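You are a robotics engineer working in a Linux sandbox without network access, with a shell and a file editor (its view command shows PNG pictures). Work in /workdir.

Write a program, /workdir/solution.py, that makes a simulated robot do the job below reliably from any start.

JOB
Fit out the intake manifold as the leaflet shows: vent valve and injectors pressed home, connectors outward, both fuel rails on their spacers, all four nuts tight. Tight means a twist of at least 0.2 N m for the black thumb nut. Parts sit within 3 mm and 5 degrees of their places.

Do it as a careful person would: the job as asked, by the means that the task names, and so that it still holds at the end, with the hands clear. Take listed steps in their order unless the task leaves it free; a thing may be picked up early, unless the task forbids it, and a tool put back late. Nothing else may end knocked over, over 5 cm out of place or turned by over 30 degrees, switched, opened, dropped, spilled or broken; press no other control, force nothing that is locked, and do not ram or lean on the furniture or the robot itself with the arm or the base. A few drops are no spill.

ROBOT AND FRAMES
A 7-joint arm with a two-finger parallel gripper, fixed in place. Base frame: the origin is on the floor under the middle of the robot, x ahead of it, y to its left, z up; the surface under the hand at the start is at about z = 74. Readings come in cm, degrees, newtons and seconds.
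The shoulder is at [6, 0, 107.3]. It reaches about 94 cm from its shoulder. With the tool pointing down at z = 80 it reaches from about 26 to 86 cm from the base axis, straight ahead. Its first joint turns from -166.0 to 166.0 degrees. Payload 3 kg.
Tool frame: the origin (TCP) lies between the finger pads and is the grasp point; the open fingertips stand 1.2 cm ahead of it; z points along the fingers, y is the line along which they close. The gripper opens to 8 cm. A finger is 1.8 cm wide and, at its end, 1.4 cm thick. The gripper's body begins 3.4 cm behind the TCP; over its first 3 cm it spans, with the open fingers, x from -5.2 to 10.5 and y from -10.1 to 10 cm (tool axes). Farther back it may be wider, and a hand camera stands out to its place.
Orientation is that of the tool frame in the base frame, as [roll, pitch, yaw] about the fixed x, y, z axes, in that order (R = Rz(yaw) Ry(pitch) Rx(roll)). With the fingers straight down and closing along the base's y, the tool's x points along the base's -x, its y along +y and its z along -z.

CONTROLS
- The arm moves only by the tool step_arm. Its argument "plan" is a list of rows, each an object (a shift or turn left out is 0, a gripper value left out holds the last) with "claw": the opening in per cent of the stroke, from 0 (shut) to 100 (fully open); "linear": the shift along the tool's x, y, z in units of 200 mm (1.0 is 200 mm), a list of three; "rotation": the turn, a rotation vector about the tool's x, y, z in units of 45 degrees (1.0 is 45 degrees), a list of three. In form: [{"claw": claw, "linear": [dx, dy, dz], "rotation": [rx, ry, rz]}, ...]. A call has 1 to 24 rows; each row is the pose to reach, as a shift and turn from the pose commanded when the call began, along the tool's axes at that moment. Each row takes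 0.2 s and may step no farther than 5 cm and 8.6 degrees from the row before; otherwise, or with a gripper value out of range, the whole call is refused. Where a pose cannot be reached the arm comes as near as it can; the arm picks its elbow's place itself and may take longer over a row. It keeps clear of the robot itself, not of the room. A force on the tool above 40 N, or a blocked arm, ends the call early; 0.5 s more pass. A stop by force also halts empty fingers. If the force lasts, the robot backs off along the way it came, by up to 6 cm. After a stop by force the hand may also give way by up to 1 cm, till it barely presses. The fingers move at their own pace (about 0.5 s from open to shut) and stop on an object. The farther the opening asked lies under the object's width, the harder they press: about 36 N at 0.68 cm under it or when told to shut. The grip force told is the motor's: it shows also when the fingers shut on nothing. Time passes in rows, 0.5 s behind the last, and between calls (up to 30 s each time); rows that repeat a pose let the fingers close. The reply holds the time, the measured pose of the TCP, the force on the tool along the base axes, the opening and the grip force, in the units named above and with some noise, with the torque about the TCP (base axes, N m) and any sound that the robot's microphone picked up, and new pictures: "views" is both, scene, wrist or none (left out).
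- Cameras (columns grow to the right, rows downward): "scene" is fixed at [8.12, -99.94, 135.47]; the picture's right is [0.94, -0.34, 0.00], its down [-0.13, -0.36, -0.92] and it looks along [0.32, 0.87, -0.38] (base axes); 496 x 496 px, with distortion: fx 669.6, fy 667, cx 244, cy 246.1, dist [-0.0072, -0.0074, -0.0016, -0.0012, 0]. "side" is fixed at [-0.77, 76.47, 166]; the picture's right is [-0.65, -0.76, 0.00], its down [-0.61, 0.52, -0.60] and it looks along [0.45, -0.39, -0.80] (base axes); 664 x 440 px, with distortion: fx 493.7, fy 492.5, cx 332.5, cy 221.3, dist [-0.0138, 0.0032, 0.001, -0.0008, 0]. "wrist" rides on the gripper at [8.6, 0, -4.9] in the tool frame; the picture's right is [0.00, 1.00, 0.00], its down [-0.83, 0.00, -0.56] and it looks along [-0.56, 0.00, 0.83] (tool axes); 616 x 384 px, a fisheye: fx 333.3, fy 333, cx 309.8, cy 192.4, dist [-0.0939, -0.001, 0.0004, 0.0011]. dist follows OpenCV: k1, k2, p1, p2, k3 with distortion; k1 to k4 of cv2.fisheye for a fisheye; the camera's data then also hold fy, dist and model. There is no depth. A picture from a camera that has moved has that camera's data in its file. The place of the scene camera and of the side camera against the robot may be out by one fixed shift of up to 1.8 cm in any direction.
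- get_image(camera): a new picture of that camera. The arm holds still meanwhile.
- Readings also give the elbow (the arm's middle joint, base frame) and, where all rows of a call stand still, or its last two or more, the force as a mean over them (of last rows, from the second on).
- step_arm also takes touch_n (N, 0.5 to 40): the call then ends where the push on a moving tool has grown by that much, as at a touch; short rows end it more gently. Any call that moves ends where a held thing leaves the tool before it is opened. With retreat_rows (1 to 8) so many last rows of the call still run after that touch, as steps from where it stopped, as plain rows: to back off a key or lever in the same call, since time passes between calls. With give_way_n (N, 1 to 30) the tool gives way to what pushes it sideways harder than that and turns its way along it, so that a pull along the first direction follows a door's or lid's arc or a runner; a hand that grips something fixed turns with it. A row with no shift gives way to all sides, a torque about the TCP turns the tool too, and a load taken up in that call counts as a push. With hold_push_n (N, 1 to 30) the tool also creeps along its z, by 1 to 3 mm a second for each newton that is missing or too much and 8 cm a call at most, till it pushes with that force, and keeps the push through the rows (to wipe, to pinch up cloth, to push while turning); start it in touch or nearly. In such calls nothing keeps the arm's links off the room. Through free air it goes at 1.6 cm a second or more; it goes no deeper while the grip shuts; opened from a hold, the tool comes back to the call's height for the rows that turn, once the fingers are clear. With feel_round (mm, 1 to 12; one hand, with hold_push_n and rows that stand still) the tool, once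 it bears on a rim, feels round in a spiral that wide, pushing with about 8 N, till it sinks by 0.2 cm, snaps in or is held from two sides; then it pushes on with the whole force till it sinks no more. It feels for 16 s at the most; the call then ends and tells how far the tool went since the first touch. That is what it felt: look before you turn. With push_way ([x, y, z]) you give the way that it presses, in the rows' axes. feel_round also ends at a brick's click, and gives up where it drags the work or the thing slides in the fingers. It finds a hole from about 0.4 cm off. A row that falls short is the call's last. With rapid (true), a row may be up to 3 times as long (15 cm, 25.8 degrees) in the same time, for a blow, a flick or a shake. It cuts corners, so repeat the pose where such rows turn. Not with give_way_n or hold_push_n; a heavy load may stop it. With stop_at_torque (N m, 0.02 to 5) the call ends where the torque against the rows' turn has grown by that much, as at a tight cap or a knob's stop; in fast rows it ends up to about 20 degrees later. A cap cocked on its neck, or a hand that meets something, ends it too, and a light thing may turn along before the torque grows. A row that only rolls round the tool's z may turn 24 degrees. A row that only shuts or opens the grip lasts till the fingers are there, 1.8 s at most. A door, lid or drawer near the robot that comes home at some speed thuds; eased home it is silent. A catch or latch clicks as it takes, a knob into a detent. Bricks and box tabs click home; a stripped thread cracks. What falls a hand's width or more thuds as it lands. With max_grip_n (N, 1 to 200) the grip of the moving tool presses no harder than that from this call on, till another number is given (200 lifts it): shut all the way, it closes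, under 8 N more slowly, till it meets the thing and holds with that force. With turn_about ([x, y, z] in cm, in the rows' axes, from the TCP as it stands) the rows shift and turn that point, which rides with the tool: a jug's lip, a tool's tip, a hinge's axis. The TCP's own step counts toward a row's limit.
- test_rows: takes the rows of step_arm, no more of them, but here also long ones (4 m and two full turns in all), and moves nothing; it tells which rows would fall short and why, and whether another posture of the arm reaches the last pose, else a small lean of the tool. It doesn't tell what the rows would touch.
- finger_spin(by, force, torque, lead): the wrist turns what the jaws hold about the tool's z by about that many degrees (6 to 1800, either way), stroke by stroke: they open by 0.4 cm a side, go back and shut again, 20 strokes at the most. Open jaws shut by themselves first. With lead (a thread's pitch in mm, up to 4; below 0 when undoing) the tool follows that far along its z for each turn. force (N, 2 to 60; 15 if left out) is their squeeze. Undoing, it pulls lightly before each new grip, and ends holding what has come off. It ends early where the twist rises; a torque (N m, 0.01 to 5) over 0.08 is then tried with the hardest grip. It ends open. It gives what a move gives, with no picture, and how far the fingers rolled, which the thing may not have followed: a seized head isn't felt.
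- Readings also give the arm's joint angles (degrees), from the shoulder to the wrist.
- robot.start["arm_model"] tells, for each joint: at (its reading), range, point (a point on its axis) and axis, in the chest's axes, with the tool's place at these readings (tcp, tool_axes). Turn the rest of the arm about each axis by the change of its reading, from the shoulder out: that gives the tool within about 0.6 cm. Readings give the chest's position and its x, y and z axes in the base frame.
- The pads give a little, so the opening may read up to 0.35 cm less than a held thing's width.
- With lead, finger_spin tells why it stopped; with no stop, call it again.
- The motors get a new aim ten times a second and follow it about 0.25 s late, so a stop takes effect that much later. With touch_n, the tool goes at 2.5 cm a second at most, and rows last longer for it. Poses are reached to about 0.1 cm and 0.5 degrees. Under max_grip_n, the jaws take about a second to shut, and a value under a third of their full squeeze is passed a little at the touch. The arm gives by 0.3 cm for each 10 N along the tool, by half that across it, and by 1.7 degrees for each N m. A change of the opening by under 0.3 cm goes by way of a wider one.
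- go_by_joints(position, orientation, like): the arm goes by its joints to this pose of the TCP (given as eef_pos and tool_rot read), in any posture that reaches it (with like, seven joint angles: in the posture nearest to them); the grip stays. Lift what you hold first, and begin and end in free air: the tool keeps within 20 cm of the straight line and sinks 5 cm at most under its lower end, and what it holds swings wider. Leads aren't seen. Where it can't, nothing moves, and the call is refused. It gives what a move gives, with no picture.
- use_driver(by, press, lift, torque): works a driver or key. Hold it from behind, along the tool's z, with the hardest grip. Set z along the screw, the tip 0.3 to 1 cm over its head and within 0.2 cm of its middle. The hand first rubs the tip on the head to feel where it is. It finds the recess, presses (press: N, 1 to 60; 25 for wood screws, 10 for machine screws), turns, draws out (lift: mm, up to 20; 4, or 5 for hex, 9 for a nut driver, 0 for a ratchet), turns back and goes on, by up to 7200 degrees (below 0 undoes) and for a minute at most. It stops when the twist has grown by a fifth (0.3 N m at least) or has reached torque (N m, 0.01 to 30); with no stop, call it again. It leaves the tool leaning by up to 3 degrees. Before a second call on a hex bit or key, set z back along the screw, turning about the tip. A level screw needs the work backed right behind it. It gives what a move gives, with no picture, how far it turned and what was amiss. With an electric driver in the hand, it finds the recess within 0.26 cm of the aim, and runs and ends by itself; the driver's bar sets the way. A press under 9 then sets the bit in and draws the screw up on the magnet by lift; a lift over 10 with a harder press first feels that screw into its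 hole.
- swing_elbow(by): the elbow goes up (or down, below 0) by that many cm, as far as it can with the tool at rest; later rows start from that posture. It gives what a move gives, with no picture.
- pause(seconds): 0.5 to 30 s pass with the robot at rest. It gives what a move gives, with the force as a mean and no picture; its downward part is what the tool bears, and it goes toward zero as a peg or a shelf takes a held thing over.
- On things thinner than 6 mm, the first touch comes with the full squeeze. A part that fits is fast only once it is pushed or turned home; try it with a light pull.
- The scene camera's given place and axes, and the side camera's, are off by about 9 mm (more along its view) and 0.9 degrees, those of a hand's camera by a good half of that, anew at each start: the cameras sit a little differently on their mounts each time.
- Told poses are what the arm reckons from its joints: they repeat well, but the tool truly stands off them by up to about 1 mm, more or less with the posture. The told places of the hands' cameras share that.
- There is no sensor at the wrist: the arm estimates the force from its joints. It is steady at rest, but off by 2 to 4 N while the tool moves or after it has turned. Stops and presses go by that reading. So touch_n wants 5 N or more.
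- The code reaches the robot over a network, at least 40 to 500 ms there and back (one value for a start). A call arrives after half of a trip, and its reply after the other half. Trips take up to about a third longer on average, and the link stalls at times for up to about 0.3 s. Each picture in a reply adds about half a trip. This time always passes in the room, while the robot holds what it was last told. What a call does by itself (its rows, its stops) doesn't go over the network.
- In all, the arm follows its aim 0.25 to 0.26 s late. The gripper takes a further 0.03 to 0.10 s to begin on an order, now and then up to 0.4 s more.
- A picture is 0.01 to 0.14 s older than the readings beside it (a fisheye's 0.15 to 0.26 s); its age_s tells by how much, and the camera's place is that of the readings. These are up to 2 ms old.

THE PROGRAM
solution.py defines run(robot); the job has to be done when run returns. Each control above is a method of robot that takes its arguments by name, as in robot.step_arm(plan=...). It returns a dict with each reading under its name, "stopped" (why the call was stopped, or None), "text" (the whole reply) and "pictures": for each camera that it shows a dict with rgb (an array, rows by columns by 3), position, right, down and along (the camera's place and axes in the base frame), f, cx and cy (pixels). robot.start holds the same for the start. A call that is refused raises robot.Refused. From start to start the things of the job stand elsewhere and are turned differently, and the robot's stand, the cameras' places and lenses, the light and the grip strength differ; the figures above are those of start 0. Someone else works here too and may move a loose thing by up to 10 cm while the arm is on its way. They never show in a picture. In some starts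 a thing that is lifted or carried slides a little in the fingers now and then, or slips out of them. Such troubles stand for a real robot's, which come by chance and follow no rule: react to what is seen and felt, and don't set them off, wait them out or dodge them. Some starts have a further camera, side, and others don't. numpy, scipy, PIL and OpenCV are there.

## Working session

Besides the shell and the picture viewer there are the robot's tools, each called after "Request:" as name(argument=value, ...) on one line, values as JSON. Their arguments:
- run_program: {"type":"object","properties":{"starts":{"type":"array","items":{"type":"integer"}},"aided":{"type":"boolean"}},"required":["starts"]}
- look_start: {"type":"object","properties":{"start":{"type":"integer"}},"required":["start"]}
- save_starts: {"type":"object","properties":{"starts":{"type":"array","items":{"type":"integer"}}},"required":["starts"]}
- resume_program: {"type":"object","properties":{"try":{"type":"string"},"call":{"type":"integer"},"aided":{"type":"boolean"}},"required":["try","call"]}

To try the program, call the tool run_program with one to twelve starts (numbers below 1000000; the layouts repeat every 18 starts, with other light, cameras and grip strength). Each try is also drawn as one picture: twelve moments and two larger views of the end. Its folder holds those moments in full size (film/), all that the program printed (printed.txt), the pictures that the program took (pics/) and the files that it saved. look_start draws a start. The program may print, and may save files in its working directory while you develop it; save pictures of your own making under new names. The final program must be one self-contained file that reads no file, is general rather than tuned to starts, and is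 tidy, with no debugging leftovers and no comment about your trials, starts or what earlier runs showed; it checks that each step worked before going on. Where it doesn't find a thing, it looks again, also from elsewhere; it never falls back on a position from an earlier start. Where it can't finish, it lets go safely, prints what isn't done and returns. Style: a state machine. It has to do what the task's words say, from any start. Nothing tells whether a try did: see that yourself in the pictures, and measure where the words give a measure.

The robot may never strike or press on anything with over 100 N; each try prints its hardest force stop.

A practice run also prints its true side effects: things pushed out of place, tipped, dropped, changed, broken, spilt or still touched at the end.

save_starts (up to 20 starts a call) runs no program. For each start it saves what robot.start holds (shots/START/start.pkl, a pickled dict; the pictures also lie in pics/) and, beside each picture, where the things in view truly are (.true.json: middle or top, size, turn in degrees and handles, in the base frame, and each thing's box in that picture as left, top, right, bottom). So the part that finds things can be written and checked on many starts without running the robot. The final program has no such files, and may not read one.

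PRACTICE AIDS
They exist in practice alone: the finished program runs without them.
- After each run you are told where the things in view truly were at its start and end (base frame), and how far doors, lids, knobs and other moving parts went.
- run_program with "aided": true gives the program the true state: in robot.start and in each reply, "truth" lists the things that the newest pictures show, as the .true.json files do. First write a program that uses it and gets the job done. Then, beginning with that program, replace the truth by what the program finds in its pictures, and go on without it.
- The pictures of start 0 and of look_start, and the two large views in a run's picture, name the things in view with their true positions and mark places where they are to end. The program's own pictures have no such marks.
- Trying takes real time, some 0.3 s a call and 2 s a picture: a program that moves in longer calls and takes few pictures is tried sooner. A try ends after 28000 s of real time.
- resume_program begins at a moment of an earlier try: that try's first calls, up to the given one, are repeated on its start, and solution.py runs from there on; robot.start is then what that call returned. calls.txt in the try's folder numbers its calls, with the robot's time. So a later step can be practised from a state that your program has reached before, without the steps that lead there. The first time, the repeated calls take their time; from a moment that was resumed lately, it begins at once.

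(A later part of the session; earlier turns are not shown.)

```bash
cd /workdir && cat src/a_geom.py src/b_arm.py
```

```text
"""Fits out the intake manifold: vent valve, injectors, spacers, fuel rails, thumb nuts.

Lengths are in cm and forces in newtons. A state machine (see Job) takes one part at a
time through finding, picking, righting, fitting and checking, by the wrist camera.
"""
import collections
import contextlib
import enum
import functools
import itertools
import re

import cv2
import numpy as np
from scipy.ndimage import maximum_filter
from scipy.optimize import least_squares
from scipy.spatial.transform import Rotation

# --------------------------------------------------------------------------- geometry

EX, EY, UP = np.eye(3)


def norm(v):
    return np.sqrt(np.einsum("...i,...i", v, v))


def unit(v):
    v = np.asarray(v, float)
    return v / (norm(v)[..., None] + 1e-12)


def turn(axis, degrees):
    return Rotation.from_rotvec(unit(axis) * degrees, degrees=True).as_matrix()


def rotvec(R):
    """Rotation vector, in degrees."""
    return Rotation.from_matrix(R).as_rotvec(degrees=True)


def angle(a, b):
    return np.degrees(np.arccos(np.clip(np.sum(unit(a) * unit(b), -1), -1, 1)))


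def swing(a, b):
    """The shortest turn that takes direction a to direction b."""
    axis = np.cross(a, b)
    return turn(axis if norm(axis) > 1e-9 else np.cross(a, [0.6, 0.7, 0.4]), angle(a, b))


def heading(v):
    return np.degrees(np.arctan2(v[..., 1], v[..., 0]))


def wrap(degrees):
    return (degrees + 180) % 360 - 180


def level(v):
    return np.asarray(v, float) * [1, 1, 0]


def ramp(x, zero, one):
    return np.clip((x - zero) / (one - zero), 0, 1)


def first(item):
    return item[0]


def best_of(scored, count=None):
    return sorted(scored, key=first, reverse=True)[:count]


def circle(n):
    a = np.arange(n) * 2 * np.pi / n
    return np.c_[np.cos(a), np.sin(a), np.zeros(n)]


def sphere(n):
    z, a = 1 - (np.arange(n) + 0.5) * 2 / n, 2.39996 * np.arange(n)
    return np.c_[np.sqrt(1 - z * z) * np.cos(a), np.sqrt(1 - z * z) * np.sin(a), z]


def hand_down(yaw):
    """Fingers straight down, the camera looking toward the heading yaw."""
    return turn(UP, yaw) @ np.diag([-1.0, 1.0, -1.0])


class Pose:
    """A frame: its origin p and its axes, the columns of R."""

    def __init__(self, p=(0, 0, 0), R=np.eye(3)):
        self.p, self.R = np.array(p, float), np.array(R, float)

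    def __matmul__(self, other):
        return Pose(self.p + self.R @ other.p, self.R @ other.R)

    def __call__(self, points):
        return np.asarray(points, float) @ self.R.T + self.p

    def local(self, points):
        return (np.asarray(points, float) - self.p) @ self.R

    def inverse(self):
        return Pose(-self.p @ self.R, self.R.T)

    def shifted(self, by):
        return Pose(self.p + by, self.R)

    def turned(self, R, about):
        return Pose(about + R @ (self.p - about), R @ self.R)

    def toward(self, other, share):
        step = Rotation.from_rotvec(rotvec(self.R.T @ other.R) * share, degrees=True)
        return Pose(self.p + share * (other.p - self.p), self.R @ step.as_matrix())

    def apart(self, other):
        """Distance and angle to another pose."""
        return norm(other.p - self.p), norm(rotvec(self.R.T @ other.R))

    @property
    def axis(self):
        return self.R[:, 2]


def stack(poses):
    return np.array([o.p for o in poses]), np.array([o.R for o in poses])


# ----------------------------------------------------------------------------- camera

CAMERA = Pose([8.6, 0, -4.8], Rotation.from_matrix(
    [[0, -0.8266, -0.5628], [1, 0, 0], [0, -0.5628, 0.8266]]).as_matrix())


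class View:
    """A picture of the wrist camera. mount is the camera's true pose in its told one."""

    def __init__(self, picture, tool, gap, mount):
        self.rgb = np.ascontiguousarray(picture["rgb"], np.uint8)
        self.smooth = cv2.GaussianBlur(self.rgb, (0, 0), 0.8)
        axes = np.c_[picture["right"], picture["down"], picture["along"]]
        self.told = Pose(picture["position"], Rotation.from_matrix(axes).as_matrix())
        self.tool = tool
        self.focal = np.array([picture["f"], picture.get("fy", picture["f"])])
        self.centre = np.array([picture["cx"], picture["cy"]])
        self.dist = np.array(picture["dist"], float)
        self.gap = gap
        self.remount(mount)

    def remount(self, mount):
        self.pose = self.told @ mount

    def stretch(self, theta):
        t, k = theta * theta, self.dist
        return 1 + t * (k[0] + t * (k[1] + t * (k[2] + t * k[3])))

    def project(self, points):
        c = self.pose.local(points)
        r = np.hypot(c[..., 0], c[..., 1]) + 1e-9
        theta = np.minimum(np.arctan2(r, c[..., 2]), 1.6)
        return c[..., :2] * (theta * self.stretch(theta) / r)[..., None] * self.focal + self.centre

    def ray(self, pixels):
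        xy = (np.asarray(pixels, float) - self.centre) / self.focal
        theta = r = norm(xy) + 1e-9
        for _ in range(12):
            theta = r / self.stretch(theta)
        rays = np.concatenate([xy * (np.sin(theta) / r)[..., None], np.cos(theta)[..., None]], -1)
        return rays @ self.pose.R.T

    def at_height(self, pixels, z):
        rays = self.ray(pixels)
        return self.pose.p + rays * ((z - self.pose.p[2]) / np.minimum(rays[..., 2], -1e-3))[..., None]

    def holds(self, pixels):
        """Which pixels lie inside the picture and the lens's circle."""
        size = np.array(self.rgb.shape[1::-1])
        return np.all((pixels > 4) & (pixels < size - 5), -1) & (norm(pixels - self.centre) < 0.5 * size[0])

    def sample(self, pixels, smooth=False):
        """Colours at these pixels (an array of any shape); black outside the picture."""
        pixels = np.asarray(pixels, np.float32)
        flat = pixels.reshape(-1, 2)
        grid = np.resize(flat, (len(flat) // 256 + 1, 256, 2))
        got = np.float32(cv2.remap(self.smooth if smooth else self.rgb, grid, None, cv2.INTER_LINEAR))
        return got.reshape(-1, 3)[:len(flat)].reshape(pixels.shape[:-1] + (3,))


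def viewpoint(target, distance, yaw, lean):
    """Tool pose whose camera faces target, leaning from the vertical toward the heading yaw."""
    R = turn(UP, yaw) @ turn(EY, -lean) @ np.array([[0.0, 1, 0], [1, 0, 0], [0, 0, -1]])
    return Pose(target - distance * R[:, 2], R) @ CAMERA.inverse()


# -------------------------------------------------------------------------------- arm

class Setback(Exception):
    """A step did not work out."""


class Kinematics:
    """The arm's chain, for many postures at a time. Angles are in degrees."""

    def __init__(self, start):
        model = start["arm_model"]
        chest = Pose(start["chest position"], np.array(start["chest axes"]).T)
        self.zero = np.array(model["at"])
        self.low, self.high = np.array(model["range"], float).T
        self.low[[1, 3]] = -60, 29  # the upper arm is not to lean far back, nor the elbow to pass its full stretch
        self.points = chest(model["point"])
        self.axes = unit(np.array(model["axis"]) @ chest.R.T)
        self.tool = chest @ Pose(model["tcp"], Rotation.from_matrix(np.array(model["tool_axes"]).T).as_matrix())
        self.shoulder = self.points[0]
        self.cross = np.cross(np.eye(3), self.axes[:, None])

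    def forward(self, q):
        """Tool positions and axes, and each joint's point and axis."""
        a = np.radians(np.atleast_2d(q) - self.zero)[:, :, None, None]
        steps = np.eye(3) + np.sin(a) * self.cross + (1 - np.cos(a)) * (self.cross @ self.cross)
        R, t, points, axes = np.tile(np.eye(3), (len(a), 1, 1)), 0, [], []
        for j in range(7):
            points.append(R @ self.points[j] + t)
            axes.append(R @ self.axes[j])
            R = R @ steps[:, j]
            t = points[j] - R @ self.points[j]
        return R @ self.tool.p + t, R @ self.tool.R, np.stack(points, 1), np.stack(axes, 1)

    def inverse(self, poses, seeds=None):
        """Postures for these poses, and how strained each is (infinite where out of reach)."""
        p, R = np.array([o.p for o in poses]), np.array([o.R for o in poses])
        if seeds is None:
            q = np.tile([0.0, 20, 0, 115, 0, 45, 0], (len(p), 1))
            q[:, 0] = heading(p - 20 * R[:, :, 2] - self.shoulder)
            rest = np.swapaxes(self.forward(q)[1], 1, 2) @ R
            roll = np.degrees(np.arctan2(rest[:, 1, 0] - rest[:, 0, 1], rest[:, 0, 0] + rest[:, 1, 1]))
            middle = (self.low[6] + self.high[6]) / 2
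            q[:, 6] = middle + wrap(roll - middle)
        else:
            q = np.array(np.broadcast_to(seeds, (len(p), 7)), float)
        ease = np.array([1, 1, 0.3, 1, 1, 1, 1.0])
        for _ in range(30):
            at, now, points, axes = self.forward(q)
            miss = np.c_[(p - at) / 30, Rotation.from_matrix(R @ np.swapaxes(now, 1, 2)).as_rotvec()]
            if np.abs(miss).max() < 2e-4:
                break
            J = np.concatenate([np.cross(axes, at[:, None] - points) / 30, axes], 2)
            A = np.swapaxes(J, 1, 2) @ (J * ease[:, None]) + 2e-4 * np.eye(6)
            step = np.degrees(ease * (J @ np.linalg.solve(A, miss[..., None]))[..., 0])
            q += step * np.minimum(1, 20 / (np.abs(step).max(1, keepdims=True) + 1e-9))
            q[:, 3] = np.maximum(q[:, 3], self.low[3])
        spare = np.outer(4 + 8 * np.cos(np.radians(q[:, 4])) ** 2, np.arange(7) == 3)  # won by swinging the folded elbow out
        room = np.minimum(q - self.low, self.high + spare - q)
        strain = np.sum(np.maximum(0, 1 - room / 30) ** 2, 1) + ramp(q[:, 3] - self.high[3], -6, 6)
        return q, np.where((np.abs(miss).max(1) < 2e-3) & (room.min(1) > 6), strain, np.inf)


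class Arm:
    """Sends the tool along poses given in the base frame, and keeps the latest readings."""

    def __init__(self, robot):
        self.robot = robot
        self.chain = Kinematics(robot.start)
        self.mount = Pose()
        self.sounds = []  # snaps and pops not yet attended to, each with the tool's place
        self.read(robot.start)
        self.aim = self.pose

    def read(self, reply):
        self.pose = Pose(reply["eef_pos"], Rotation.from_euler("xyz", reply["tool_rot"], degrees=True).as_matrix())
        self.joints = np.array(reply["joint angles"], float)
        self.force = np.array(reply.get("mean force", reply["wrist_force"]), float)
        self.torque = np.array(reply["torque"], float)
        self.gap = reply["finger_gap"]
        self.squeeze = reply["grip_force"]
        self.stopped = reply["stopped"] or next((key for key in reply if key.startswith("out of reach")), None)
        self.sounds += [(sound, self.pose.p) for sound in re.findall("snap|pop", reply.get("heard") or "")]
        picture = reply.get("pictures", {}).get("wrist")
        self.view = View(picture, self.pose, self.gap, self.mount) if picture else None

    def call(self, control, **arguments):
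        """Any control that leaves the tool at a pose of its own choosing."""
        self.read(getattr(self.robot, control)(**arguments))
        self.aim = self.pose

    def picture(self):
        if self.view is None:
            picture = self.robot.get_image(camera="wrist")["pictures"]["wrist"]
            self.view = View(picture, self.pose, self.gap, self.mount)
        return self.view

    def send(self, rows, opening=None, look=False, **options):
        """One row for each pose. Tells whether all rows ran."""
        while rows:
            count = len(rows) if len(rows) <= 24 else min(24, len(rows) - 3)
            batch, rows, start = rows[:count], rows[count:], self.aim
            plan = [{"linear": (start.local(o.p) / 20).round(6).tolist(),
                     "rotation": (rotvec(start.R.T @ o.R) / 45).round(6).tolist()} for o in batch]
            if opening is not None:
                plan[0]["claw"] = float(np.clip(opening / 8 * 100, 0, 100))
            self.read(self.robot.step_arm(plan=plan, views="wrist" if look and not rows else "none", **options))
            free = not rows and norm(self.force) < 4 and batch[-1].apart(self.pose)[0] > 0.25
            self.aim = self.pose if free or self.stopped or "hold_push_n" in options else batch[-1]
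            if self.stopped:
                return False
        return True

    def move(self, *poses, step=4.5, rest=0, **options):
        """Straight from pose to pose, by step cm a row at the most, then so many rows at rest."""
        rows, last = [], self.aim
        for pose in poses:
            distance, degrees = last.apart(pose)
            count = int(np.ceil(max(distance / step, degrees / 8.3, 1e-6)))
            rows += [last.toward(pose, (k + 1) / count) for k in range(count)]
            last = pose
        return self.send(rows + [last] * rest, **options)

    def glide(self, path, step=4.7, rest=0, **options):
        """Along a finely divided path, easing in and out and round its corners."""
        path = [self.aim] + path
        ways = np.diff(stack(path)[0], axis=0)
        bends = np.r_[0, norm(np.diff(ways / (norm(ways)[:, None] + 0.05), axis=0)) ** 2]
        cost = [max(d / step, a / 8.2) for d, a in (a.apart(b) for a, b in zip(path, path[1:]))]
        done = np.r_[0, np.cumsum(cost + 0.3 * (bends + np.roll(bends, -1)) + 1e-9)]
        pace = np.r_[0.55, np.ones(max(0, int(np.ceil(done[-1] - 1.35)))), 0.6, 0.2]
        marks = np.interp(np.cumsum(pace) / pace.sum() * done[-1], done, np.arange(len(path)))
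        rows = [path[int(m)].toward(path[min(int(m) + 1, len(path) - 1)], m % 1) for m in marks[:-1]]
        return self.send(rows + [path[-1]] * (1 + rest), **options)

    def sweep(self, goal):
        """A path to goal as the joints would go, rising evenly, and its postures; no path if goal is out of reach."""
        q, strain = self.chain.inverse([self.aim, goal])
        q[0, 6] = self.joints[6] + wrap(q[0, 6] - self.joints[6])
        postures = np.linspace(*q, 50)
        p, R = self.chain.forward(postures)[:2]
        p[:, 2] = np.linspace(self.aim.p[2], goal.p[2], 50)
        return ([self.aim, *map(Pose, p[1:-1], R[1:-1]), goal] if np.isfinite(strain[1]) else None), postures

    def leap(self, pose, posture):
        """Goes to a pose by the joints, if the arm can."""
        with contextlib.suppress(self.robot.Refused):
            self.call("go_by_joints", position=pose.p.tolist(), like=posture.tolist(),
                      orientation=Rotation.from_matrix(pose.R).as_euler("xyz", degrees=True).tolist())

    def grip(self, force=200, **options):
        self.send([self.aim], opening=0, max_grip_n=force, **options)

    def open(self, opening, **options):
        self.send([self.aim], opening=opening, **options)
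```

```bash
cd /workdir && cat src/c_shapes.py src/d_world.py
```

```text
# ----------------------------------------------------------------------------- shapes

YELLOW, BRASS, RED, BLUE, GREEN, BLACK, METAL, BRIGHT, WOOD, PAPER, MAT, OTHER = range(12)


def evidence(rgb):
    """How much balanced colours look like each of the materials above, from 0 to 1."""
    r, g, b = np.moveaxis(rgb, -1, 0)
    top, least = np.maximum(np.maximum(r, g), b) + 10, np.minimum(np.minimum(r, g), b)
    warm, teal, gold = (r - b) / top, (g - r) / top, (g - b) / top
    tint = np.maximum(abs(warm), abs(teal))
    return np.stack([
        ramp(gold, 0.22, 0.42) * ramp(teal, 0.12, 0),
        ramp(gold, 0.14, 0.26) * ramp(warm, -0.02, 0.1) * ramp(teal, -0.45, -0.3),
        ramp(teal, -0.3, -0.55) * ramp(gold, 0.3, 0.15),
        ramp(gold, -0.1, -0.28) * ramp(warm, -0.25, -0.45),
        ramp(gold, 0.1, 0.22) * ramp(teal, 0.1, 0.25),
        ramp(top, 130, 90) * ramp(tint, 0.26, 0.15),
        ramp(top, 60, 130) * ramp(tint, 0.28, 0.12),
        ramp(least, 40, 280),
        ramp(least, 80, 120) * ramp(warm, 0.04, 0.1) * ramp(gold, 0.3, 0.2),
        ramp(least, 80, 130) * ramp(tint, 0.22, 0.12),
        ramp(teal, 0.14, 0.24) * ramp(abs(gold), 0.2, 0.12),
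        0 * top], -1)


class Shape:
    """A thing's outside, made of turned outlines and blocks.

    turned: (x, y, [(radius, z, material up to here), ...]), from the foot round to the top
    blocks: (middle, half sizes, material)
    rods:   (middle, half length, radius), the bulk of the turned parts for keeping clear
    """

    def __init__(self, name, turned=(), blocks=(), rods=(), key=OTHER, rests=(), grain=0.25):
        self.name, self.key, self.grain = name, key, grain
        self.round = not blocks
        self.bands = np.array([(x, y, *a[:2], b[0], b[1] + 1e-3 * (a[1] == b[1]), b[2])
                               for x, y, line in turned for a, b in zip(line, line[1:])]).reshape(-1, 7)
        self.blocks = np.array([(*middle, *half, material) for middle, half, material in blocks]).reshape(-1, 7)
        self.solids = np.array([(*middle, *half, 0) for middle, half, _ in blocks]
                               + [(*middle, 0, 0, half, radius) for middle, half, radius in rods])
        self.boxes = np.c_[self.solids[:, :3], self.solids[:, 3:6] + self.solids[:, 6:] * [1, 1, 0]]
        self.rims, self.skin = [], []
        for band in self.bands:
            self.cover_band(*band)
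        for block in self.blocks:
            self.cover_block(block[:3], block[3:6], block[6])
        self.rims, self.skin = np.unique(np.round(self.rims, 2), axis=0), np.array(self.skin)
        self.points = self.rims[:, :3]
        self.middle = (self.points.min(0) + self.points.max(0)) / 2
        self.height, self.radius = self.points[:, 2].max(), self.points[:, 0].max()
        self.core = self.middle * UP
        marked = self.skin[self.skin[:, 6] == key, :3]
        self.mark = marked.mean(0) if len(marked) else self.middle
        self.rests = [np.eye(3), *rests]

    def cover_band(self, x, y, r0, z0, r1, z1, material):
        for r, z in ((r0, z0), (r1, z1)):
            self.rims += [(x + r * c, y + r * s, z, -s, c, 0) for c, s, _ in circle(4 * int(1.6 * r / self.grain + 1)) if r]
        length = np.hypot(r1 - r0, z1 - z0)
        count = int(length * (r0 + r1) * np.pi / (2 * self.grain) ** 2) + 1
        for k in range(count):
            t, c, s = (k + 0.5) / count, np.cos(2.4 * len(self.skin)), np.sin(2.4 * len(self.skin))
            r, out = r0 + t * (r1 - r0), (z1 - z0) / length
            self.skin.append((x + r * c, y + r * s, z0 + t * (z1 - z0), out * c, out * s, (r0 - r1) / length, material))

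    def cover_block(self, middle, half, material):
        def steps(size, pitch):
            count = int(2 * size / pitch) + 1
            return ((np.arange(count) + 0.5) / count * 2 - 1) * size

        for k in range(3):
            (a, b, c), (ha, hb, hc) = np.roll(np.eye(3), k, 0), np.roll(half, k)
            for side in (-1, 1):
                self.rims += [(*(middle + t * a + side * hb * b + other * hc * c), *a)
                              for other in (-1, 1) for t in steps(ha, min(self.grain, ha / 2))]
                self.skin += [(*(middle + side * ha * a + s * b + t * c), *(side * a), material)
                              for s in steps(hb, 2.2 * self.grain) for t in steps(hc, 2.2 * self.grain)]

    def aspects(self):
        """Some points of the skin, directions all round, and how much each point tells when seen from each."""
        skin, ways = self.skin[::len(self.skin) // 130 + 1], sphere(200)
        share = np.bincount(skin[:, 6].astype(int))[skin[:, 6].astype(int)]
        shown = [self.cast(eye, unit(skin[:, :3] - eye))[0] > norm(skin[:, :3] - eye) - 0.1 for eye in self.middle + 40 * ways]
        return skin, ways, shown * ramp(ways @ skin[:, 3:6].T, 0.1, 0.7) / np.sqrt(share)

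    def outline(self, eye):
        """Points, with directions, on all rims and on the flanks of turned parts as seen from eye."""
        found = [self.rims]
        for x, y, r0, z0, r1, z1, _ in self.bands:
            away = eye[:2] - (x, y)
            share = (r0 + (r1 - r0) * (eye[2] - z0) / (z1 - z0)) / (norm(away) + 1e-9)
            count = int(abs(z1 - z0) / self.grain + 0.7)
            if abs(share) < 1 and count:
                t = (np.arange(count)[:, None] + 0.5) / count
                for a in np.arctan2(away[1], away[0]) + np.arccos(share) * np.array([-1, 1]):
                    foot, top = (np.array([x + r * np.cos(a), y + r * np.sin(a), z]) for r, z in ((r0, z0), (r1, z1)))
                    found.append(np.c_[foot + t * (top - foot), np.tile(unit(top - foot), (count, 1))])
        found = np.concatenate(found)
        return found[:, :3], found[:, 3:]

    def cast(self, eye, rays):
        """How far each ray goes until it meets the shape, and which material it meets."""
        x, y, r0, z0, r1, z1, material = self.bands.T
        dx, dy, dz = rays.T[:, :, None]
        slope = (r1 - r0) / (z1 - z0)
        radius, x, y = r0 + slope * (eye[2] - z0), eye[0] - x, eye[1] - y
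        a, b = dx ** 2 + dy ** 2 - (slope * dz) ** 2 + 1e-12, x * dx + y * dy - radius * slope * dz
        square = b * b - a * (x * x + y * y - radius ** 2)
        depths = [np.full((len(rays), 1), 1e5)]
        for sign in (-1, 1):
            t = (sign * np.sqrt(np.maximum(square, 0)) - b) / a
            z = eye[2] + t * dz
            depths.append(np.where((square > 0) & (t > 0) & ((z - z0) * (z - z1) <= 0), t, np.inf))
        depths.append(enter_boxes(eye - self.blocks[:, :3], rays[:, None], self.blocks[:, 3:6]))
        depths = np.concatenate(depths, 1)
        return depths.min(1), np.r_[OTHER, material, material, self.blocks[:, 6]].astype(int)[depths.argmin(1)]


def enter_boxes(eye, rays, half):
    """How far rays go until they enter boxes; all is given in the boxes' own frames."""
    inverse = 1 / (rays + 1e-12)
    middle, spread = -eye * inverse, half * abs(inverse)
    near, far = middle - spread, middle + spread
    near = np.maximum(np.maximum(near[..., 0], near[..., 1]), near[..., 2])
    far = np.minimum(np.minimum(far[..., 0], far[..., 1]), far[..., 2])
    return np.where((near < far) & (near > 0), near, np.inf)


def slab(name, x, y, z, material):
    return Shape(name, blocks=[((0, 0, z / 2), (x / 2, y / 2, z / 2), material)], key=material, grain=0.12 * np.sqrt(x + y))


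# The manifold's frame: on the bench under its middle, x from the throttle to the blind end.
PITCH, PORT_ROW, STUD_ROW = 11.18, 10.2, 7.8
PORTS = np.array([[k * PITCH, side * PORT_ROW, 6.3] for side in (-1, 1) for k in (-1.5, -0.5, 0.5, 1.5)])
POSTS = np.array([[k * PITCH, side * STUD_ROW, 9.0] for side in (-1, 1) for k in (-1, 1)])
VENT = np.array([6.0, 0.0, 10.3])
STUD_TOP = 14.3
LEDGE = np.array([20.0, 0.0, 9.0])  # the upper edge of the plenum's blind end

LYING, UPENDED = turn(EY, 90), turn(EY, 180)

MANIFOLD = Shape(
    "manifold",
    turned=[(x, y, [(1.2, z - 1.2), (1.2, z, OTHER), (bore + 0.22, z, BRIGHT), (bore, z - 0.25, BRIGHT),
                    (bore, z - 1.2, BLACK), (0, z - 1.19, BLACK)])
            for (x, y, z), bore in zip([VENT, *PORTS], [0.6] + 8 * [0.69])]
    + [(x, y, [(0.95, 1.8), (0.95, z, OTHER), (0.3, z, OTHER), (0.3, z + 0.7, OTHER), (0.3, STUD_TOP - 0.08, BRIGHT),
               (0.22, STUD_TOP, BRIGHT), (0, STUD_TOP, BRIGHT)]) for x, y, z in POSTS],
    rods=[((x, y, z - 1.2), 1.2, 1.2) for x, y, z in [*PORTS, VENT]]
    + [((x, y, z / 2), z / 2, 0.95) for x, y, z in POSTS] + [((x, y, STUD_TOP - 3), 3, 0.3) for x, y, _ in POSTS])
CASTING = Shape(
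    "casting",
    blocks=[((0, 0, 6), (20, 5, 3), METAL), ((-21.4, 0, 6), (1.4, 2.7, 2.7), METAL)]
    + [((0, side * 9.8, 1), (21.1, 2.5, 1.05), METAL) for side in (-1, 1)]
    + [((x, np.sign(y) * at, top / 2 + 1), (1.85, half, top / 2 - 1), METAL)
       for x, y, _ in PORTS for at, half, top in ((6, 1, 7.3), (7.6, 0.6, 6.7), (8.8, 0.6, 5.7), (10.5, 1.1, 4.6))], grain=9)
INJECTOR = Shape(
    "injector",
    turned=[(0, 0, [(0, 0), (0.44, 0, METAL), (0.54, 0.12, METAL), (0.54, 0.35, METAL), (0.67, 0.52, GREEN),
                    (0.56, 0.7, GREEN), (0.62, 0.8, METAL), (0.62, 1.38, BLACK), (0.95, 1.38, METAL),
                    (0.95, 1.68, METAL), (0.85, 1.68, METAL), (0.85, 2.9, METAL), (0.95, 2.9, YELLOW),
                    (0.95, 4.9, YELLOW), (0.65, 5.22, YELLOW), (0.62, 5.92, BLACK), (0.67, 6.1, BLUE),
                    (0.54, 6.27, BLUE), (0.54, 6.5, METAL), (0.44, 6.6, METAL), (0, 6.6, METAL)])],
    blocks=[((0, 1.7, 3.95), (0.68, 0.93, 0.57), BLACK)],
    rods=[((0, 0, 3.3), 3.3, 0.65), ((0, 0, 3.25), 1.9, 0.95)], key=YELLOW,
    rests=[LYING @ turn(UP, roll) for roll in (-10, 90, 190)] + [turn(EX, -58)])
VALVE = Shape(
    "vent valve",
    turned=[(0, 0, [(0, 0), (0.5, 0, BRASS), (0.55, 0.1, BRASS), (0.55, 1.08, BRASS), (0.98, 1.08, BRASS),
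                    (0.98, 2.7, BRASS), (0.4, 3.08, BRASS), (0.4, 3.58, BRASS), (0.49, 3.58, BRASS),
                    (0.35, 4.17, BRASS), (0, 4.17, BRASS)])],
    rods=[((0, 0, 2.1), 2.1, 0.5), ((0, 0, 1.95), 0.87, 1.0)], key=BRASS, rests=[LYING])
SPACER = Shape(
    "spacer",
    turned=[(0, 0, [(0, 0), (0.74, 0, BLUE), (0.8, 0.06, BLUE), (0.8, 2.94, BLUE), (0.74, 3, BLUE), (0, 3, BLUE)])],
    rods=[((0, 0, 1.5), 1.5, 0.8)], key=BLUE, rests=[LYING], grain=0.18)
NUT = Shape(
    "nut",
    turned=[(0, 0, [(0, 0), (0.8, 0, BLACK), (0.8, 0.6, BLACK), (1.28, 0.65, BLACK), (1.28, 1.6, BLACK),
                    (1.18, 1.7, BLACK), (0, 1.7, BLACK)])],
    rods=[((0, 0, 0.85), 0.85, 1.3)], key=BLACK, rests=[LYING, UPENDED], grain=0.2)
EARS = np.array([[k * PITCH, STUD_ROW - PORT_ROW, 1.6] for k in (-1, 1)])
RAIL = Shape(
    "fuel rail",
    turned=[(x, y, [(0.38, z), (1.0, z, RED), (1.0, z + 0.8, RED), (0.38, z + 0.8, RED), (0.38, z, RED)])
            for x, y, z in EARS],
    blocks=[((0, 0, 1.2), (20.1, 1.06, 1.16), RED)] + [((x, y + 0.95, z + 0.4), (0.8, 0.4, 0.4), RED) for x, y, z in EARS]
    + [((side * 20.6, 0, 1.2), (0.5, 0.6, 0.6), BLACK) for side in (-1, 1)],
    rods=[((x, y, z + 0.4), 0.4, 1.0) for x, y, z in EARS], key=RED, grain=0.4)
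RACK = slab("injector rack", 11.1, 21.6, 1.9, WOOD)
BOARD = slab("peg board", 10.7, 21.6, 0.75, WOOD)
BLOCK = slab("valve block", 4.4, 4.4, 1.8, WOOD)
LEAFLET = slab("leaflet", 42.0, 0.3, 29.7, PAPER)
LEAFLET_LEAN = 28.6
PEGS = Shape("pegs", turned=[(0, 0, [(0.25, 0.75), (0.25, 2.0, WOOD)])],
             rods=[((x, y, 1.0), 1.0, 0.25) for x in (-2.65, 2.65) for y in (2.7, 8.0)])


# ------------------------------------------------------------------------------ world

class Thing:
    def __init__(self, shape, pose, score=1.0, views=(), seat=None):
        self.shape, self.pose, self.score = shape, pose, score
        self.seat = seat    # where it is fitted
        self.views = views  # the pictures it was found in
        self.hemmed = None  # whether parts yet to be fitted would bar the way to it

    @property
    def middle(self):
        return self.pose(self.shape.middle)


class Seat:
    """A part's place in the manifold's frame, and how far above it the part first meets its bore or stud."""

    def __init__(self, shape, place, depth):
        self.shape, self.depth = shape, depth
        self.pose = Pose(place, turn(UP, 0 if place[1] >= 0 else 180))
        self.cramped = (shape is INJECTOR) * ramp(norm(level(place - VENT)), 21, 11)
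        self.fast = False   # its part has snapped in, or is pressed or screwed down
        self.sound = False  # its part was found to be as it should
        self.done = False   # nothing more is to be done here
        self.corrections = 0


def leaflet_steps():
    """The seats, step by step."""
    return [[Seat(VALVE, VENT - 1.1 * UP, 1.1)],
            [Seat(INJECTOR, port - 1.3 * UP, 1.3) for port in PORTS],
            [Seat(SPACER, post, 5.3) for post in POSTS],
            [Seat(RAIL, np.array([0, side * PORT_ROW, 10.4]), 2.3) for side in (-1, 1)],
            [Seat(NUT, post + 3.8 * UP, 1.5) for post in POSTS]]


def hand_boxes(gap):
    """The hand's bulk in the tool frame, as rows of middle and half sizes. The fingers come first."""
    spans = [((-x, x), side * (gap / 2 + np.array(y)), z) for x, y, z in
             ((0.9, (0, 1.4), (-0.8, 1.2)), (0.95, (0.1, 1.85), (-1.6, -0.8)), (1.05, (0.3, 2.55), (-3.4, -1.6)))
             for side in (-1, 1)]
    spans += [((-2, 2), (-10.1, 10.1), (-9, -3.4)), ((-5.3, -2), (-1.7, 1.7), (-9, -4.5)),
              ((-3.2, 3.2), (-10.3, 10.3), (-12.3, -8.3)), ((6.3, 11), (-1.8, 1.8), (-9.5, -5.1)),
              ((2, 6.5), (-1.8, 1.8), (-10, -7.3)), ((-4.6, 4.6), (-4.6, 4.6), (-27, -10)),
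              ((-3.2, 3.2), (-9, -4), (-16, -11))]
    spans = np.array(spans)
    return np.c_[spans.mean(2), np.ptp(spans, axis=2) / 2]


def solids_of(things):
    """Middles, axes, half sizes and radii of all the boxes and rods of these things."""
    middles = np.concatenate([t.pose(t.shape.solids[:, :3]) for t in things])
    axes = np.concatenate([[t.pose.R] * len(t.shape.solids) for t in things])
    sizes = np.concatenate([t.shape.solids[:, 3:] for t in things])
    return middles, axes, sizes[:, :3], sizes[:, 3]


def clearance(poses, boxes, things, enough=2.0):
    """For each pose the gap between boxes that ride on it and the things; negative where they overlap."""
    p, R = stack(poses)
    middles, axes, half, radius = solids_of(things)
    bounds = half + radius[:, None] * [1, 1, 0]
    least = np.full(len(p), enough)
    for box in boxes:
        between = (p + R @ box[:3])[:, None] - middles
        rough = norm(np.maximum(abs(np.einsum("psi,sij->psj", between, axes)) - bounds, 0)) - norm(box[3:6])
        i, k = np.nonzero(rough < least[:, None])
        own = np.swapaxes(R[i], 1, 2) @ axes[k]
        offset = np.einsum("ni,nij->nj", between[i, k], axes[k])
        crossed = np.cross(own[:, :, None], np.eye(3)).reshape(-1, 9, 3)
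        lines = unit(np.concatenate([own, np.broadcast_to(np.eye(3), own.shape), crossed + 1e-6], 1))
        gaps = (abs(lines @ offset[..., None]) - abs(lines) @ half[k][..., None])[..., 0]
        gaps -= radius[k, None] * norm(lines[..., :2]) + abs(lines @ np.swapaxes(own, 1, 2)) @ box[3:6]
        np.minimum.at(least, i, gaps.max(1, initial=-99))
    return least


def lowest(poses, boxes):
    p, R = stack(poses)
    return p[:, 2] + (R[:, 2] @ boxes[:, :3].T - abs(R[:, 2]) @ boxes[:, 3:6].T).min(1)


class World:
    """What is known to be on the bench."""

    def __init__(self, frame):
        self.manifold, self.casting = Thing(MANIFOLD, frame), Thing(CASTING, frame)
        self.things = [self.manifold, self.casting]
        self.mat = None  # the outline of the bench's top

    @property
    def frame(self):
        return self.manifold.pose

    @property
    def bench(self):
        return self.frame.p[2]

    @property
    def bulky(self):
        return [t for t in self.things if t.shape is not PEGS]

    def others(self, *skipped):
        return [t for t in self.things if t not in skipped]

    def loose(self, shape):
        return [t for t in self.things if t.shape is shape and t.seat is None]

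    def fitted(self, shape):
        return [t for t in self.things if t.shape is shape and t.seat is not None]

    def margin(self, point):
        """How far inside the bench's edge a point lies."""
        return cv2.pointPolygonTest(self.mat, (float(point[0]), float(point[1])), True)

    def floor(self, point):
        """Height of what a thing at this point would lie on."""
        middles, axes, half, _ = solids_of([t for t in self.things if t.shape in (CASTING, RACK, BOARD, BLOCK)])
        drop = enter_boxes(np.einsum("si,sij->sj", point - middles, axes), -axes[:, 2], half).min()
        return max(self.bench, point[2] - drop)

    @staticmethod
    def explains(view, pixel, things):
        """Whether one of these things lies along the pixel's ray."""
        if not things:
            return False
        middles, axes, half, radius = solids_of(things)
        eye = np.einsum("si,sij->sj", view.pose.p - middles, axes)
        return np.isfinite(enter_boxes(eye, view.ray(pixel) @ axes, half + radius[:, None] * [0.9, 0.9, 0] + 0.1)).any()

    @staticmethod
    def beside_fingers(view, points):
        fingers, rays = hand_boxes(view.gap)[:6], (points - view.pose.p) @ view.tool.R
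        return enter_boxes(view.tool.local(view.pose.p) - fingers[:, :3], rays[:, None], fingers[:, 3:] + 0.1).min(1) > 1

    def hidden(self, eye, points, skipped=()):
        """Which points have a known thing in front of them."""
        rays, hidden = points - eye, np.zeros(len(points), bool)
        middles, axes, half, radius = solids_of(self.others(*skipped))
        half = half + radius[:, None] * [0.9, 0.9, 0]
        cone = angle(rays, rays.mean(0)).max() + np.degrees(np.arcsin(np.minimum(1, norm(half) / norm(middles - eye))))
        for k in np.nonzero((angle(middles - eye, rays.mean(0)) < cone) | (norm(half) > norm(middles - eye)))[0]:
            hidden |= enter_boxes((eye - middles[k]) @ axes[k], rays @ axes[k], half[k]) < 1 - 0.3 / norm(rays)
        return hidden

    def shows(self, view, points, skipped=()):
        """Which points lie in the picture with neither a finger nor a known thing in front."""
        seen = view.holds(view.project(points))
        if seen.any():
            seen[seen] = self.beside_fingers(view, points[seen]) & ~self.hidden(view.pose.p, points[seen], skipped)
        return seen
```

```bash
cd /workdir && cat src/e_vision.py
```

```text
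# ----------------------------------------------------------------------------- vision

FREE = (0.6, 0.6, 0.6, 20, 20, 20)       # how far a pose may be off: cm along, degrees about x, y, z
RESTING = (0.6, 0.6, 0.03, 0.5, 0.5, 20)
FLAT = (2, 2, 0.01, 0.01, 0.01, 5)


class Sight:
    """Fits shapes to pictures, by the colours within their outlines and the edges along them."""

    def __init__(self, world, view):
        self.world = world
        grey = np.median(self.spread(view, range(-17, 18, 2), (-3.9, -1.2, 1.2, 3.9), LEDGE[2]), 0)
        mat = np.median(self.spread(view, range(-25, 26), (-17, -15.5, 17, 19), 0), 0)
        self.gain = (90 * grey[1] / mat[1] / grey).astype(np.float32)

    def spread(self, view, xs, ys, z):
        points = self.world.frame([(x, y, z) for x in xs for y in ys])
        return view.sample(view.project(points[self.world.shows(view, points)]))

    def materials(self, view, points):
        return evidence(view.sample(view.project(points), smooth=True) * self.gain)

    def nearest(self, views, point, count):
        """The pictures that show this point best."""
        showing = [view for view in views if self.world.shows(view, point + 0.7 * circle(4)).sum() > 1]
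        return sorted(showing or views, key=lambda view: norm(view.pose.p - point))[:count]

    def edges(self, shape, pose, view, reach, skipped):
        """Outline points in sight, each with its normal in the picture, the way to its edge, and a weight."""
        eye = pose.local(view.pose.p)
        points, along = shape.outline(eye)
        keep = self.world.shows(view, pose(points), skipped)
        points, along = points[keep], along[keep]
        aside = 0.02 * unit(np.cross(along, points - eye))
        (near, before), (far, behind) = (shape.cast(eye, unit(points + side * aside - eye)) for side in (-1, 1))
        creases = norm(eye - shape.middle) < 13 and shape is not MANIFOLD  # from close by, shading shows them too
        keep = ((before != behind) | creases) & (abs(np.minimum(near, far) - norm(points - eye)) < 0.3)
        points, aside, before, behind = pose(points[keep]), aside[keep] @ pose.R.T, before[keep], behind[keep]
        if not len(points):
            return points, np.zeros((0, 2)), np.zeros(0), np.zeros(0)
        pixels = view.project(points)
        normals = unit(view.project(points + 0.01 * along[keep] @ pose.R.T) - pixels) @ [[0, 1], [-1, 0]]
        normals *= np.sign(np.sum(normals * (view.project(points + aside) - pixels), 1))[:, None]
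        span = np.maximum(2.0, reach * view.focal[0] / norm(points - view.pose.p))
        offsets = np.arange(-int(2 * span.max()) - 5, int(2 * span.max()) + 6) / 2
        lines = pixels[:, None] + offsets[:, None] * normals[:, None]
        beside = (normals @ [[0, 1], [-1, 0]])[:, None]
        rgb = cv2.GaussianBlur((view.sample(lines + 0.6 * beside) + view.sample(lines - 0.6 * beside)) / 2 * self.gain, (5, 1), 1)
        looks, row = evidence(rgb), np.arange(len(points))
        lean = looks[row, :, before] - looks[row, :, behind]
        step = np.clip(lean[:, 1:-9] - lean[:, 9:-1], 0.4 * creases * (reach < 0.35), 0.6) / 0.6
        slope = norm(rgb[:, 5:-3] - rgb[:, 3:-5])
        left, mid, right, offsets = slope[:, :-2], slope[:, 1:-1], slope[:, 2:], offsets[5:-5]
        merit = step * mid / (mid + 4) * ((mid >= left) & (mid > right))
        k = np.argmax(merit * np.maximum(0, 1 - 0.6 * (offsets / span[:, None]) ** 2), 1)
        left, mid, right = left[row, k], mid[row, k], right[row, k]
        fine = np.clip((left - right) / (left - 2 * mid + right - 1e-6), -1, 1) / 4
        return points, normals, offsets[k] + fine, merit[row, k]

    def equations(self, shape, pose, view, reach, skipped):
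        """How each edge's miss (pixels) shrinks with a shift of its point; the misses; the weights."""
        points, normals, miss, weight = self.edges(shape, pose, view, reach, skipped)
        moved = view.project(points[:, None] + 0.01 * np.eye(3)) - view.project(points)[:, None]
        return points, np.sum(moved * normals[:, None], 2) / 0.01, miss, weight

    @staticmethod
    def solve(J, miss, weight, gone, give):
        """A step that explains the misses, heedless of stray edges, with gone so far and give in all."""
        step, stiff = np.zeros(J.shape[1]), 3 / np.square(give)
        wide = max(1.0, np.sqrt(np.sum(weight * miss ** 2) / (weight.sum() + 1e-9)))
        for scale in np.geomspace(1.5 * wide, 0.6 * wide ** 0.7, 6):
            w = weight / (1 + ((miss - J @ step) / scale) ** 2)
            step = np.linalg.solve(J.T @ (J * w[:, None]) + np.diag(stiff), J.T @ (w * miss) - stiff * gone)
        return step

    def fit(self, shape, pose, views, give, skipped=(), axes=np.eye(3), reaches=(0.5, 0.3, 0.15, 0.1)):
        """The pose nearby at which the shape's outline lies on the pictures' edges."""
        gone = np.zeros(6)
        for reach in reaches:
            found = [self.equations(shape, pose, view, reach, skipped) for view in views]
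            points, pull, miss, weight = (np.concatenate(column) for column in zip(*found))
            middle = pose(shape.middle)
            J = np.c_[pull @ axes, np.radians(np.cross(points - middle, pull)) @ axes]
            step = self.solve(J, miss, weight, gone, give)
            gone += step
            pose = pose.turned(turn(axes @ step[3:], norm(step[3:])), middle).shifted(axes @ step[:3])
        return pose

    def calibrate(self, views, mount):
        """Fits the manifold's frame and the camera's mount together. Returns the mount."""
        world, gone = self.world, np.zeros(12)
        give = (2, 2, 2, 0.01, 0.01, 5, 1, 1, 1, 1, 1, 1)
        for reach in (0.5, 0.3, 0.2, 0.1, 0.1):
            rows = []
            for view in views:
                points, pull, miss, weight = self.equations(MANIFOLD, world.frame, view, reach, [world.manifold])
                rows.append((np.c_[pull, np.radians(np.cross(points - world.frame.p, pull)), -pull @ view.pose.R,
                                   -np.radians(np.cross(points - view.pose.p, pull)) @ view.pose.R], miss, weight))
            step = self.solve(*(np.concatenate(column) for column in zip(*rows)), gone, give)
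            gone += step
            world.manifold.pose = world.casting.pose = Pose(world.frame.p + step[:3], turn(UP, step[5]) @ world.frame.R)
            mount = mount @ Pose(step[6:9], turn(step[9:], norm(step[9:])))
            for view in views:
                view.remount(mount)
        return mount

    def match(self, shape, pose, views, skipped=()):
        """How well the pictures bear out a pose, from 0 to 1."""
        total, shown = 0.0, 0.12
        for view in views:
            eye = pose.local(view.pose.p)
            skin = shape.skin[np.sum(unit(eye - shape.skin[:, :3]) * shape.skin[:, 3:6], 1) > 0.3, :3]
            seen = self.world.shows(view, pose(skin), skipped)
            if seen.sum() > 3:
                material = shape.cast(eye, unit(skin[seen] - eye))[1]
                inside = self.materials(view, pose(skin[seen]))[np.arange(seen.sum()), material].mean()
                _, _, miss, weight = self.edges(shape, pose, view, 0.15, skipped)
                slack = max(1.4, 0.08 * view.focal[0] / norm(eye - shape.middle))
                along = np.sum(np.minimum(1, 2 * weight) / (1 + (miss / slack) ** 4)) / (len(miss) + 1)
                total, shown = total + seen.mean() * np.sqrt(inside * along), shown + seen.mean()
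        return total / shown

    def choose(self, shape, groups, views, give, count, skipped=(), axes=np.eye(3)):
        """Fits the likeliest pose of so many of the groups. Returns the best one's score and pose."""
        poses = sum(groups, [])
        glance = Glance(shape, np.mean([pose(shape.middle) for pose in poses], 0), views, self.gain)
        scores = iter(glance.scores(poses, 0))
        leads = best_of([max([(next(scores), pose) for pose in group], key=first) for group in groups], 3 * count)
        leads = best_of([glance.nudge(pose, give, axes) for _, pose in leads], count)
        poses = [self.fit(shape, pose, views, give, skipped, axes) for _, pose in leads]
        return max(((self.match(shape, o, views, skipped) - 0.06 * (shape.round and o.axis[2] < 0.9), o) for o in poses), key=first)


class Glance:
    """Rough matches, by colour alone, for many poses about one place."""

    def __init__(self, shape, place, views, gain):
        self.shape, self.patches = shape, []
        for view in views:
            pixels = view.project(place + sphere(30) * min(shape.height / 2 + 2.5, 0.9 * norm(place - view.pose.p)))
            low, high = np.maximum(0, [pixels.min(0), pixels.max(0)]).astype(int)
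            scale = view.focal[0] / norm(place - view.pose.p)
            stride, slack = int(scale / 14) + 1, 0.3 * scale
            looks = evidence(view.smooth[low[1]:high[1]:stride, low[0]:high[0]:stride] * gain)
            if looks.size:
                wide = cv2.dilate(looks, np.ones((2 * int(slack / stride) + 1,) * 2))
                self.patches.append((view, low, stride, (cv2.GaussianBlur(wide, (0, 0), 0.5 * slack / stride), (looks + wide) / 2, looks)))

    def scores(self, poses, sharpness):
        p, R = stack(poses)
        skin, ways, telling = self.shape.aspects
        points = p[:, None] + skin[:, :3] @ np.swapaxes(R, 1, 2)
        total, weight = np.zeros(len(p)), 0.1
        for view, low, stride, levels in self.patches:
            pixels, looks = view.project(points), levels[sharpness]
            x, y = np.moveaxis(np.clip(np.round((pixels - low) / stride).astype(int), 0, np.array(looks.shape[1::-1]) - 1), -1, 0)
            eyes = np.einsum("ni,nij->nj", view.pose.p - p, R) - self.shape.middle
            facing = telling[(eyes @ ways.T).argmax(1)] * view.holds(pixels)
            total, weight = total + np.sum(facing * looks[y, x, skin[:, 6].astype(int)], 1), weight + facing.sum(1)
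        return total / weight

    def nudge(self, pose, give, axes):
        """Improves a pose's score by trying others about it. Returns both."""
        for sharpness, share in enumerate((0.7, 0.45, 0.25)):
            steps = np.random.default_rng(sharpness).normal(size=(50, 6)) * give * share
            turns = Rotation.from_rotvec(steps[:, 3:] @ axes.T, degrees=True).as_matrix()
            middle = pose(self.shape.middle)
            poses = [pose] + [pose.turned(R, middle).shifted(axes @ step[:3]) for R, step in zip(turns, steps)]
            score, pose = max(zip(self.scores(poses, sharpness), poses), key=first)
        return score, pose
```

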